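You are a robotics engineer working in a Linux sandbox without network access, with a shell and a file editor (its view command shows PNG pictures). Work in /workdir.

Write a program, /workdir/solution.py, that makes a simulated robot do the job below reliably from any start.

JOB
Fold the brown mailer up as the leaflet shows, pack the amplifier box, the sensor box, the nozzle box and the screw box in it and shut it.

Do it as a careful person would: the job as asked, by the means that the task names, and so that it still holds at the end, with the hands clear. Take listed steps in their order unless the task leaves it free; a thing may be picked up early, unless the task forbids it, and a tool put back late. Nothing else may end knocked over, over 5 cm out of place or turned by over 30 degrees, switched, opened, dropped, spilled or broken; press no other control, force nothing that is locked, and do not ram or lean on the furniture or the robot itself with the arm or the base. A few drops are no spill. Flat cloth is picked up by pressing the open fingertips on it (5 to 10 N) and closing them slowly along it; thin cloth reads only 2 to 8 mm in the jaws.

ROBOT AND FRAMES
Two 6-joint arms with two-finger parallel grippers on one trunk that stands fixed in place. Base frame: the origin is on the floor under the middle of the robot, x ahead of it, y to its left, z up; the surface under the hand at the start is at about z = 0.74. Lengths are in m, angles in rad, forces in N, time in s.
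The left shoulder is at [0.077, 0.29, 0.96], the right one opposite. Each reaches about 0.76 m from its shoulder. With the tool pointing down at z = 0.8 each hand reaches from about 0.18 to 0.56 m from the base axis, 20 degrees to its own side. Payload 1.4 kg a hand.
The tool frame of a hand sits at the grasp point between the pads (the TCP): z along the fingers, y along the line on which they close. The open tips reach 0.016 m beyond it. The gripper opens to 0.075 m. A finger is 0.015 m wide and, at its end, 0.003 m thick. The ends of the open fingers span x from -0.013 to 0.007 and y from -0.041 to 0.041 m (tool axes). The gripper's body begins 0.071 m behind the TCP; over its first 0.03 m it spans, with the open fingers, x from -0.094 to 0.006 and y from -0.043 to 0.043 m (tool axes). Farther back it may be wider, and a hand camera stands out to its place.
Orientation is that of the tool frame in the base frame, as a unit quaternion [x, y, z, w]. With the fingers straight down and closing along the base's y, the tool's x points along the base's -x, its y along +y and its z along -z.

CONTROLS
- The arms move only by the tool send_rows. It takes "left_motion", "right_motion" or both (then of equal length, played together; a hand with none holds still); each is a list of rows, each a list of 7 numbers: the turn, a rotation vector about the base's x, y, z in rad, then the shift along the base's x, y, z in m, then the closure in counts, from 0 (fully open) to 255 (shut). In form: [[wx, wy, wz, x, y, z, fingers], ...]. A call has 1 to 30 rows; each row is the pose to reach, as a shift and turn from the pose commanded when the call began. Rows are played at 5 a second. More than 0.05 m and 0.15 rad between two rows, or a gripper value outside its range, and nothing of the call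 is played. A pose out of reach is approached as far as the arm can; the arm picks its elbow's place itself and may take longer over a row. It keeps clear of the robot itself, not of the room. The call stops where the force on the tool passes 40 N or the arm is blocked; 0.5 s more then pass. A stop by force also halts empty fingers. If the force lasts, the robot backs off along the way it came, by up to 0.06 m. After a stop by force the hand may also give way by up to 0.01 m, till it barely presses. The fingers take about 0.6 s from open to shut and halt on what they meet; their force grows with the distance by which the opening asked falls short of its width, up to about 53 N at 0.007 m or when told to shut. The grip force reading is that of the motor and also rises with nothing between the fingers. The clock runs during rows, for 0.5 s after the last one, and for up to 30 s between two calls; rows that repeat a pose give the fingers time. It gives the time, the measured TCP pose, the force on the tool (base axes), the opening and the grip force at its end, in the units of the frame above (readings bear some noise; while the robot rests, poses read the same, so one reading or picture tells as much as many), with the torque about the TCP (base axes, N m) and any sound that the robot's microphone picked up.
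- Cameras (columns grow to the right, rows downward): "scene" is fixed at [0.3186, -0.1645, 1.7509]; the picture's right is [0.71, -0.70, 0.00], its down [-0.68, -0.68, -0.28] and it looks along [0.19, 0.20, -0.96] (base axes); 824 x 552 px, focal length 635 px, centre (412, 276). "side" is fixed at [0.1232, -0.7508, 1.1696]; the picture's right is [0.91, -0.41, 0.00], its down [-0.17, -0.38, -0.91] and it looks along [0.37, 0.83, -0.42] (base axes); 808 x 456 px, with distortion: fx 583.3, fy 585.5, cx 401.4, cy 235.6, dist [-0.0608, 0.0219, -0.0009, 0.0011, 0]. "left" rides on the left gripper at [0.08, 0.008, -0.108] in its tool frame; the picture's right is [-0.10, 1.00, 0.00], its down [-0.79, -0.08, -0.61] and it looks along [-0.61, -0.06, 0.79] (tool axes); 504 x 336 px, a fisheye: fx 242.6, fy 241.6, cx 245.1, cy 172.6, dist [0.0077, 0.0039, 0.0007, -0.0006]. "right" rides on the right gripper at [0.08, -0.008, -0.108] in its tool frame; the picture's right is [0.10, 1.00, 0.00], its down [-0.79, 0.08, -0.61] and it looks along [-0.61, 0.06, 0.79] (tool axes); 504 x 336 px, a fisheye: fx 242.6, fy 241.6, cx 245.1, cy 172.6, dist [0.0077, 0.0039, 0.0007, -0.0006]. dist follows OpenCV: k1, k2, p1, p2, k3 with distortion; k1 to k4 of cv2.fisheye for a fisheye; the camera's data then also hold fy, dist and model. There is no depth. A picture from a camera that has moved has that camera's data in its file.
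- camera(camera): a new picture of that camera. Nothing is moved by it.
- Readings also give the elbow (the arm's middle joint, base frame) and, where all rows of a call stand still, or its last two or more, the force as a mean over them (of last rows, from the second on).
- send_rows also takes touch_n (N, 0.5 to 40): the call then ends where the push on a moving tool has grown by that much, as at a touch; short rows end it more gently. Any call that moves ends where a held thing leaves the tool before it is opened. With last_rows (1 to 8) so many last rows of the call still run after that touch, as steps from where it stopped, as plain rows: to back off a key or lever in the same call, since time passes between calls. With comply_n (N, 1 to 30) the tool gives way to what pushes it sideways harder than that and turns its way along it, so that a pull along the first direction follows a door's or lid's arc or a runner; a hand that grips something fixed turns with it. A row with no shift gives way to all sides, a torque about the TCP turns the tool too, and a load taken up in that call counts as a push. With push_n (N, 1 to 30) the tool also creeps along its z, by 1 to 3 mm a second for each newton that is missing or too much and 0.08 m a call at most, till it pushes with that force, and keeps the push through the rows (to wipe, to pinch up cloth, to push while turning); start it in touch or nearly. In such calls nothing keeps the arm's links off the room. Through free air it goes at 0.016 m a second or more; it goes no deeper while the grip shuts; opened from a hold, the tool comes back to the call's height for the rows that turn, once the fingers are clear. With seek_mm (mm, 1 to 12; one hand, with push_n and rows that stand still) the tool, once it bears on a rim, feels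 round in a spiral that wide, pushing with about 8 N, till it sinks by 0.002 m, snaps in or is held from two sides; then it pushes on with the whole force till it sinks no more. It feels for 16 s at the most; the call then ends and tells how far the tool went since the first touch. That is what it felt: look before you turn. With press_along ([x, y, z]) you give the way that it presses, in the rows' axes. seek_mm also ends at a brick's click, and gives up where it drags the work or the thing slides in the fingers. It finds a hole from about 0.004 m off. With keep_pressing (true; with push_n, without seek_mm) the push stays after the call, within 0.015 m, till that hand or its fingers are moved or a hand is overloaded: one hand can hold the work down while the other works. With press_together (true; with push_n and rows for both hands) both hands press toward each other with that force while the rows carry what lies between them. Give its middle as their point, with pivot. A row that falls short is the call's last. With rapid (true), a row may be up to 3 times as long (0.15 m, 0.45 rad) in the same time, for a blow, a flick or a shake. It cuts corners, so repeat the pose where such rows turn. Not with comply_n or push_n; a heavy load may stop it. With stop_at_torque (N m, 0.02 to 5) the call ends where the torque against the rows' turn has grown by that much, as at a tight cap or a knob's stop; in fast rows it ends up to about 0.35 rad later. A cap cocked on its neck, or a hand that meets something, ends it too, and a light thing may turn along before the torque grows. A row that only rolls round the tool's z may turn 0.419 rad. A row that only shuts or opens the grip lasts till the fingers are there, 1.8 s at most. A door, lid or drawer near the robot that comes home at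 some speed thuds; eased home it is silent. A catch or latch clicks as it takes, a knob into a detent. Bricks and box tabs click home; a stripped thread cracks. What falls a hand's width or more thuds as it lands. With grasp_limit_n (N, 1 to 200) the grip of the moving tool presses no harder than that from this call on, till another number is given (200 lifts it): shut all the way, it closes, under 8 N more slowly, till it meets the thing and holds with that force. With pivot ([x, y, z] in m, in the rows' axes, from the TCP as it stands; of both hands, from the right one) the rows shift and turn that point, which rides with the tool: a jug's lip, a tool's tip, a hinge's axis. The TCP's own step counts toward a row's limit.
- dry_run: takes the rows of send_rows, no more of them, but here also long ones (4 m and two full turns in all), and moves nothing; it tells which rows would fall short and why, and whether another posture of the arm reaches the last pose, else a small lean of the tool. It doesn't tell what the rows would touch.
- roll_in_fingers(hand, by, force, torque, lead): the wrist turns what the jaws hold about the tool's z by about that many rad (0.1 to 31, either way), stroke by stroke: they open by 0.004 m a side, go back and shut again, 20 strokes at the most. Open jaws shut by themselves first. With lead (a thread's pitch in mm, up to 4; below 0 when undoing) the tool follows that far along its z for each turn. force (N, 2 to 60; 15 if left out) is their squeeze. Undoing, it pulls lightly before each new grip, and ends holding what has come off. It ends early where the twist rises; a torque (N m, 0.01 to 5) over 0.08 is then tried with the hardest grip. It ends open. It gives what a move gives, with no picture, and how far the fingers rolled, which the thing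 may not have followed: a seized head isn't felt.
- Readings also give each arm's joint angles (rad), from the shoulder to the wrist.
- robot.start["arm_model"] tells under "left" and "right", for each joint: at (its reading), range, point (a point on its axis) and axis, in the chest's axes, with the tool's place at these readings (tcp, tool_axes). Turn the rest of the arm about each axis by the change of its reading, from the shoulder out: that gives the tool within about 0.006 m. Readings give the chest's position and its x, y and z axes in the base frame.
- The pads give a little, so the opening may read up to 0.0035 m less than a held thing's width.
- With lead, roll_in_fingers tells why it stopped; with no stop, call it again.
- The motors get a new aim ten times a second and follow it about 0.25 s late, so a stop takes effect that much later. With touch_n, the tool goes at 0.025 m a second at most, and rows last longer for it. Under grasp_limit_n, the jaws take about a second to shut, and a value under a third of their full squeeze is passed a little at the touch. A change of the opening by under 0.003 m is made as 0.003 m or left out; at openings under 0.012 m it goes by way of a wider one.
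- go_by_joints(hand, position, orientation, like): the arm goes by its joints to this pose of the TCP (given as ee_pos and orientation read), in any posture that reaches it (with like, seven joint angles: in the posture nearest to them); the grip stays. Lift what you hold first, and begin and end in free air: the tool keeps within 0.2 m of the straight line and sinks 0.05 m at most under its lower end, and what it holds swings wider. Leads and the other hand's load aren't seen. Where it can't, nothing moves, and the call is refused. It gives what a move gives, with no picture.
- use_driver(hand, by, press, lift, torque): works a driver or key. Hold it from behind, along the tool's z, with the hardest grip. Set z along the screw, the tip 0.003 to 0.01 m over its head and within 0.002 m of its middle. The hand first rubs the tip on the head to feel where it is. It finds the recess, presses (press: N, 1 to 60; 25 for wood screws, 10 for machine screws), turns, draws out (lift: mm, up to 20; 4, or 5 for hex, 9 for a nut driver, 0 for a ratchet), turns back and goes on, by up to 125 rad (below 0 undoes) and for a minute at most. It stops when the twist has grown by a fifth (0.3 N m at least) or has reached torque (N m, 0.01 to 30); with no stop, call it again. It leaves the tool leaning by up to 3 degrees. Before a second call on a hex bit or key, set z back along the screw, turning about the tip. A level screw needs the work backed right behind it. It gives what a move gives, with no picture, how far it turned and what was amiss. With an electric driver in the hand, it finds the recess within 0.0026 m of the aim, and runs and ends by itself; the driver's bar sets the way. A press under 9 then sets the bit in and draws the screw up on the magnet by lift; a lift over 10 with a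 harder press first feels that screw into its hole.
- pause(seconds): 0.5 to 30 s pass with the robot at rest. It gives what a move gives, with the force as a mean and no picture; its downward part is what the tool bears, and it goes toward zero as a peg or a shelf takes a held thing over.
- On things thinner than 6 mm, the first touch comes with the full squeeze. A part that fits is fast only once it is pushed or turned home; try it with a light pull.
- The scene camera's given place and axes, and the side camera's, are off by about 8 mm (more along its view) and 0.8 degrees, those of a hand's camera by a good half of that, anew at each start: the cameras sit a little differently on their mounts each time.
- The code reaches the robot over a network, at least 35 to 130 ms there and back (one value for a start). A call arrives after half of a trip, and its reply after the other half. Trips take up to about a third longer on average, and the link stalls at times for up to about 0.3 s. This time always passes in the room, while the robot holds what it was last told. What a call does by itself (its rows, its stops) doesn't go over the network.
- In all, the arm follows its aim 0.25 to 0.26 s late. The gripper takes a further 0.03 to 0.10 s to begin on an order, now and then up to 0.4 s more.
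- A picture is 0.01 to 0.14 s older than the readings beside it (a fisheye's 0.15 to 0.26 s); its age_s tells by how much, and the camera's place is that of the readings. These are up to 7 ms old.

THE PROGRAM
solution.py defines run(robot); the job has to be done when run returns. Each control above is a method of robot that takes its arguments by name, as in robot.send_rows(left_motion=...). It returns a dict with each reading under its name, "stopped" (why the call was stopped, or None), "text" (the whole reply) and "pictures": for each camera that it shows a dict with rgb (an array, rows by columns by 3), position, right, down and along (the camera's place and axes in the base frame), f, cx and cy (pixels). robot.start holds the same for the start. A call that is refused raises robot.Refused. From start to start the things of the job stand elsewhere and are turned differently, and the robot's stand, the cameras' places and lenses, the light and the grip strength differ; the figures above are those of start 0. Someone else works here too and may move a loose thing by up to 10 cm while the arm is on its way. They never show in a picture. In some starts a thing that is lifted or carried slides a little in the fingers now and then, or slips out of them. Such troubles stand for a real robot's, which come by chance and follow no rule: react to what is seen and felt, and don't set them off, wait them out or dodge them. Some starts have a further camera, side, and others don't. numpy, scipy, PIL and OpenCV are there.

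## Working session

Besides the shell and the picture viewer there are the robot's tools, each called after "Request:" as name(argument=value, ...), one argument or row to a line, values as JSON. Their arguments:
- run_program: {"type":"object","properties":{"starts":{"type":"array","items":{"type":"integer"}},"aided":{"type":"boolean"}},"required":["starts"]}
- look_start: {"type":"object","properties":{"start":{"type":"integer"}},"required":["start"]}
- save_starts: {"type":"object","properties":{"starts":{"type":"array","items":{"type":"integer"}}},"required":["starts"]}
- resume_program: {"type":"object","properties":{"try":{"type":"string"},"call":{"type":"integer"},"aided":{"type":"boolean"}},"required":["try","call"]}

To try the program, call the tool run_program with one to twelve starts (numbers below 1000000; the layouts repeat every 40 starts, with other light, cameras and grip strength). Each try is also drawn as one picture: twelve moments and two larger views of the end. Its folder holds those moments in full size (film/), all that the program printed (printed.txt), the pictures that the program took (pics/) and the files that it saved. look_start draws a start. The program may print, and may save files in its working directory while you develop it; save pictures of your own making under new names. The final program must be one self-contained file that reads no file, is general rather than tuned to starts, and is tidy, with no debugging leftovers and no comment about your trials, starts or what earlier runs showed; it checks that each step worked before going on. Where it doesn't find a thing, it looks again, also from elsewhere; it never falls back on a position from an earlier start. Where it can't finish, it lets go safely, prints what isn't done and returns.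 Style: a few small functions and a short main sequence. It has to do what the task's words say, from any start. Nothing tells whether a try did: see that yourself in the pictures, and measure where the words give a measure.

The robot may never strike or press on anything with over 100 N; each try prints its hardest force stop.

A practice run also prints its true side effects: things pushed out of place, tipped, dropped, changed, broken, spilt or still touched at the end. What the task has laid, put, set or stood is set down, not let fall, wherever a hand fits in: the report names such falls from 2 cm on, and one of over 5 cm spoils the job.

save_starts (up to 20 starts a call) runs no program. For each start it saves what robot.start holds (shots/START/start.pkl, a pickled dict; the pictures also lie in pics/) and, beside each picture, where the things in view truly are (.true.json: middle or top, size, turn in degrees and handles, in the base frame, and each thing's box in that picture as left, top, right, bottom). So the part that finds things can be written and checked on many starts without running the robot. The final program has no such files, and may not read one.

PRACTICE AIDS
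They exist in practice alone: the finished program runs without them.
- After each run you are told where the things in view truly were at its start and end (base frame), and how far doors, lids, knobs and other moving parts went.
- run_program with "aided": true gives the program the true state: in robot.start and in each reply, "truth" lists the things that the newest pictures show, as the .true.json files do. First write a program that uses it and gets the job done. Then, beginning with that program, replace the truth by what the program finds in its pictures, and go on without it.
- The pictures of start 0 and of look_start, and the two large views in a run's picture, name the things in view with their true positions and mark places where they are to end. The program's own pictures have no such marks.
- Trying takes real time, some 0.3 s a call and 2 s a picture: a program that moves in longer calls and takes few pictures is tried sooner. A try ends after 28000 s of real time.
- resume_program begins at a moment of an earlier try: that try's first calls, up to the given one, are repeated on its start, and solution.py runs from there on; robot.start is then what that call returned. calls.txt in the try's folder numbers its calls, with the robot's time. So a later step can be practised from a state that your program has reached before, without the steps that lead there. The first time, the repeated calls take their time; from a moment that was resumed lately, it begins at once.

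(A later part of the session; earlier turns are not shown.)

View /workdir/runs/124_start186/film.png

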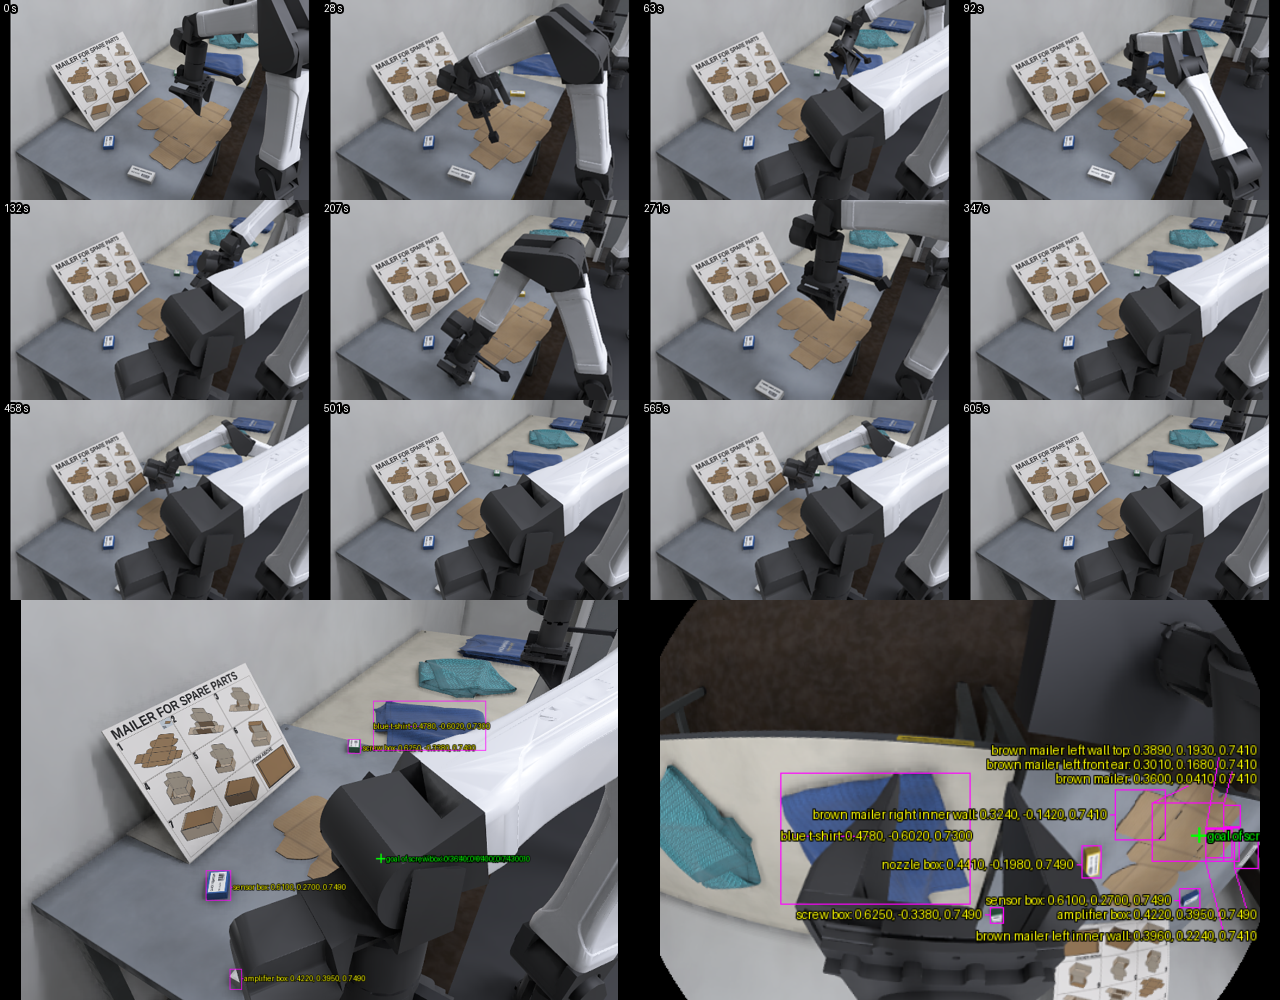

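View /workdir/runs/124_start195/film.png

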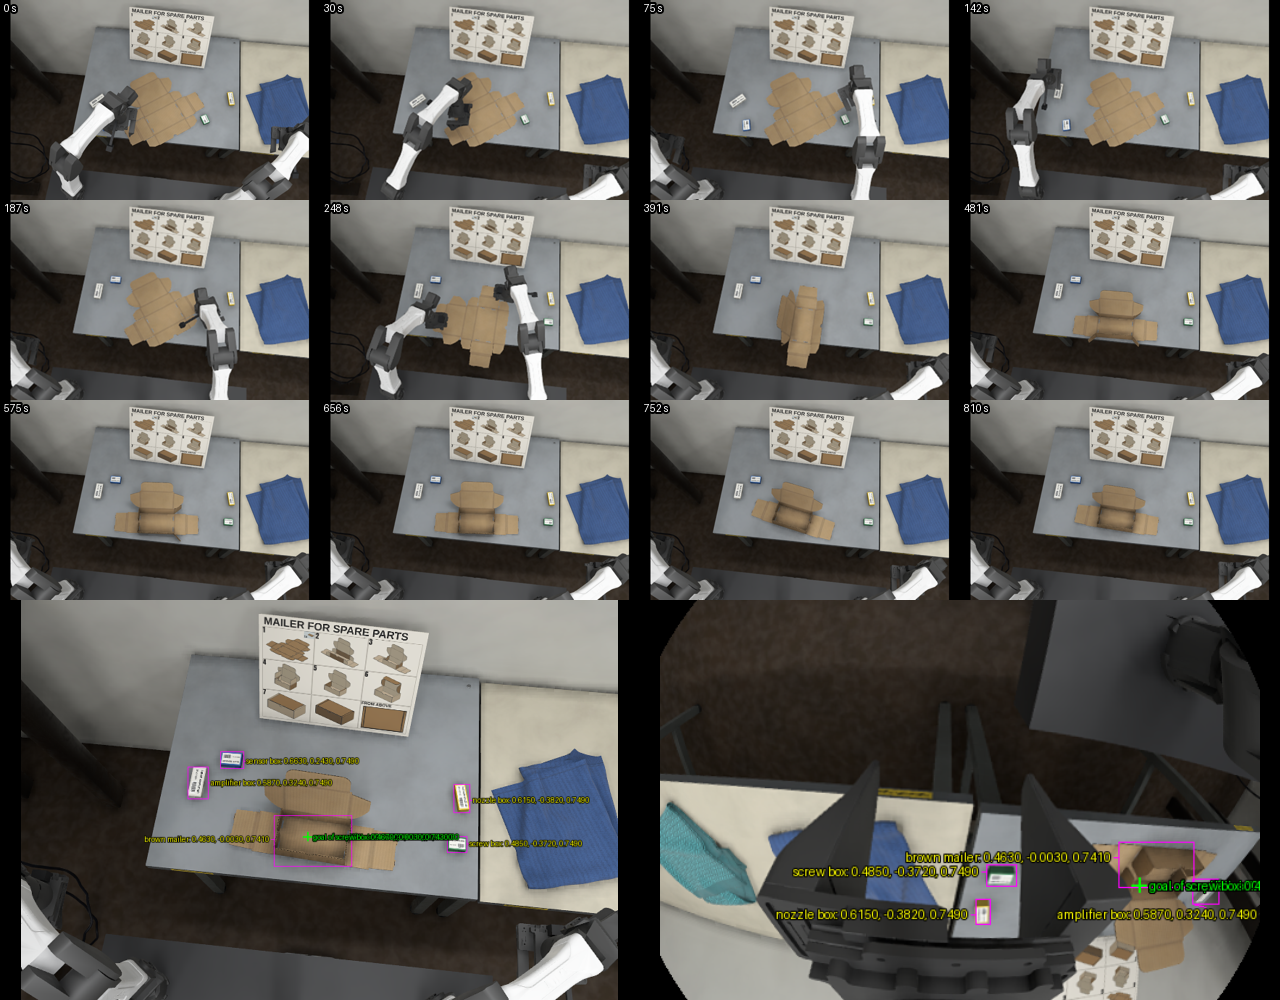

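View /workdir/v/m.png

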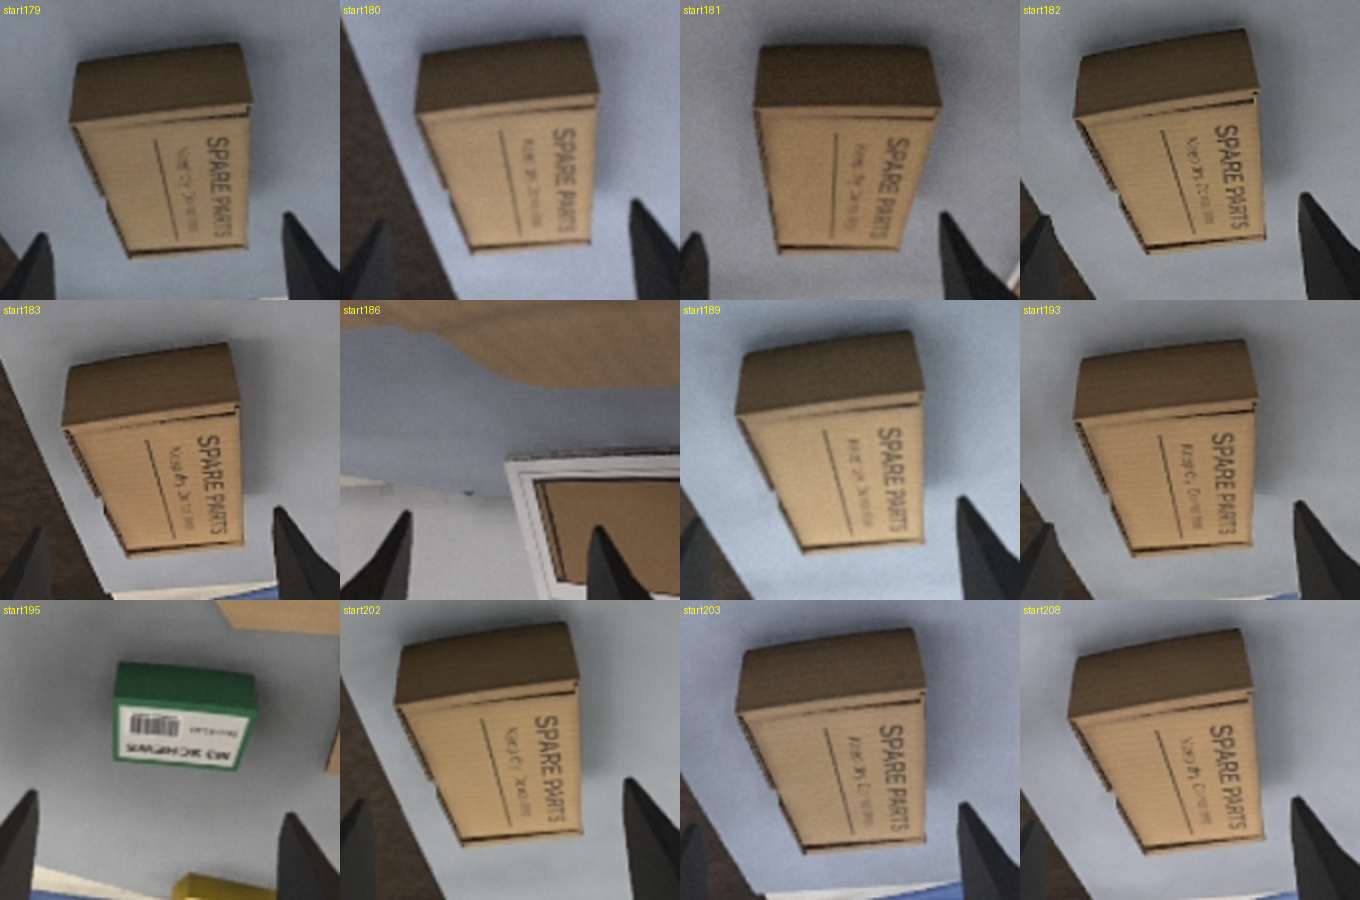

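```bash
cd /workdir && for d in runs/124_start*; do echo "== $d"; sort $d/printed.txt | uniq -c | cut -c1-220; done; python3 -m py_compile solution.py && echo compiled; grep -nE "open\(|truth|pickle|imwrite|imread" solution.py | head
```

```text
== runs/124_start179
      1 A step did not go through: the inner wall does not go in.
      1 The mailer is folded, packed and shut.
== runs/124_start180
      1 A step did not go through: the box has been moved.
      1 The mailer is folded, packed and shut.
== runs/124_start181
      1 A step did not go through: lid and flap are not between the fingers.
      1 A step did not go through: stopped in row 7 (right hand): the force on the tool passed its limit at 40 N (the readings are from after the stop); the commanded pose is now the measured one.
      1 The mailer is folded, packed and shut.
== runs/124_start182
      1 A step did not go through: the box has been moved.
      1 The mailer is folded, packed and shut.
== runs/124_start183
      1 The mailer is folded, packed and shut.
== runs/124_start186
     11 A step did not go through: the box has been moved.
      1 Gave up: the boxes are still in the way. Not done: making room, turning the blank, the back wall, the front wall, the ears, the side walls, packing the boxes, the lid's wings, shutting the lid.
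== runs/124_start189
      1 The mailer is folded, packed and shut.
== runs/124_start193
      1 A step did not go through: stopped in row 6 (left hand): the force on the tool passed its limit at 40 N (the readings are from after the stop); the commanded pose is now the measured one.
      1 The mailer is folded, packed and shut.
== runs/124_start195
      1 A step did not go through: stopped in row 27 (left hand): the force on the tool passed its limit at 40 N (the readings are from after the stop); the commanded pose is now the measured one.
      1 A step did not go through: stopped in row 8 (right hand): the arm was blocked; the commanded pose is now the measured one.
      1 Gave up: the mailer could not be carried. Not done: the side walls, packing the boxes, the lid's wings, shutting the lid.
== runs/124_start202
      1 A step did not go through: the box has been moved.
      1 The mailer is folded, packed and shut.
== runs/124_start203
      1 The mailer is folded, packed and shut.
== runs/124_start208
      1 The mailer is folded, packed and shut.
compiled
```

```bash
cd /workdir && stat -c '%y %n' solution.py final_v4.py final_v3.py && for r in 124 123 121 120 118 117 116; do for d in runs/${r}_start*; do [ -d $d ] || continue; f=$(find $d -type f -printf '%TT\n' | sort | sed -n '1p;$p' | cut -c1-8 | tr '\n' ' '); echo "$d $f pics=$(ls $d/pics 2>/dev/null | wc -l) calls=$(wc -l < $d/calls.txt)"; done; done; nproc
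```

```text
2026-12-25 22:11:45.402237977 +0000 solution.py
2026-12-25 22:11:45.483334027 +0000 final_v4.py
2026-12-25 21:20:56.436462698 +0000 final_v3.py
runs/124_start179 00:00:00 22:46:15  pics=146 calls=426
runs/124_start180 00:00:00 22:49:38  pics=160 calls=441
runs/124_start181 00:00:00 22:44:35  pics=142 calls=430
runs/124_start182 00:00:00 22:44:23  pics=150 calls=428
runs/124_start183 00:00:00 22:49:54  pics=154 calls=456
runs/124_start186 00:00:00 22:32:52  pics=192 calls=310
runs/124_start189 00:00:00 22:46:37  pics=144 calls=419
runs/124_start193 00:00:00 22:49:16  pics=150 calls=455
runs/124_start195 00:00:00 22:36:00  pics=112 calls=299
runs/124_start202 00:00:00 22:47:01  pics=156 calls=458
runs/124_start203 00:00:00 22:50:10  pics=154 calls=428
runs/124_start208 00:00:00 22:48:06  pics=156 calls=452
runs/123_start160 00:00:00 21:58:29  pics=152 calls=443
runs/123_start161 00:00:00 22:00:24  pics=146 calls=430
runs/123_start162 00:00:00 22:03:14  pics=160 calls=501
runs/123_start164 00:00:00 22:00:35  pics=144 calls=423
runs/123_start165 00:00:00 21:56:32  pics=138 calls=406
runs/123_start167 00:00:00 21:57:28  pics=142 calls=404
runs/123_start168 00:00:00 22:04:25  pics=168 calls=524
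runs/123_start170 00:00:00 21:58:31  pics=146 calls=419
runs/123_start172 00:00:00 21:59:08  pics=150 calls=448
runs/123_start174 00:00:00 21:58:31  pics=144 calls=432
runs/123_start175 00:00:00 22:00:23  pics=150 calls=446
runs/123_start176 00:00:00 22:00:08  pics=146 calls=436
runs/121_start32 00:00:00 20:15:06  pics=190 calls=313
runs/121_start35 00:00:00 20:18:14  pics=230 calls=366
runs/121_start95 00:00:00 20:17:34  pics=196 calls=319
runs/120_start30 00:00:00 19:44:22  pics=140 calls=411
runs/120_start31 00:00:00 19:45:55  pics=154 calls=442
runs/120_start32 00:00:00 19:20:44  pics=70 calls=94
runs/120_start33 00:00:00 19:47:03  pics=146 calls=432
runs/120_start34 00:00:00 19:44:55  pics=148 calls=430
runs/120_start35 00:00:00 19:34:26  pics=106 calls=298
runs/120_start36 00:00:00 19:46:02  pics=150 calls=440
runs/120_start37 00:00:00 19:46:02  pics=152 calls=435
runs/120_start38 00:00:00 19:49:03  pics=142 calls=463
runs/120_start39 00:00:00 19:46:51  pics=154 calls=443
runs/118_start102 00:00:00 18:16:22  pics=226 calls=469
runs/118_start103 00:00:00 18:22:00  pics=236 calls=487
runs/118_start41 00:00:00 18:16:45  pics=216 calls=466
runs/118_start45 00:00:00 18:21:39  pics=238 calls=492
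runs/118_start82 00:00:00 18:17:10  pics=216 calls=460
runs/118_start84 00:00:00 18:18:03  pics=216 calls=466
runs/118_start87 00:00:00 18:15:06  pics=214 calls=447
runs/118_start90 00:00:00 18:18:36  pics=224 calls=473
runs/118_start93 00:00:00 18:18:40  pics=226 calls=473
runs/118_start95 00:00:00 18:22:09  pics=224 calls=473
runs/118_start96 00:00:00 18:18:06  pics=218 calls=460
runs/118_start99 00:00:00 18:21:17  pics=240 calls=489
runs/116_start27 00:00:00 17:27:50  pics=244 calls=507
runs/116_start28 00:00:00 17:22:06  pics=216 calls=475
runs/116_start40 00:00:00 17:21:31  pics=232 calls=482
runs/116_start41 00:00:00 17:25:46  pics=246 calls=546
runs/116_start44 00:00:00 17:24:47  pics=228 calls=495
runs/116_start45 00:00:00 16:48:04  pics=14 calls=9
runs/116_start48 00:00:00 17:22:41  pics=238 calls=501
runs/116_start52 00:00:00 17:20:50  pics=218 calls=459
runs/116_start54 00:00:00 17:24:23  pics=232 calls=497
runs/116_start59 00:00:00 17:21:02  pics=220 calls=462
runs/116_start60 00:00:00 17:21:15  pics=232 calls=469
runs/116_start61 00:00:00 17:18:35  pics=208 calls=438
2
```

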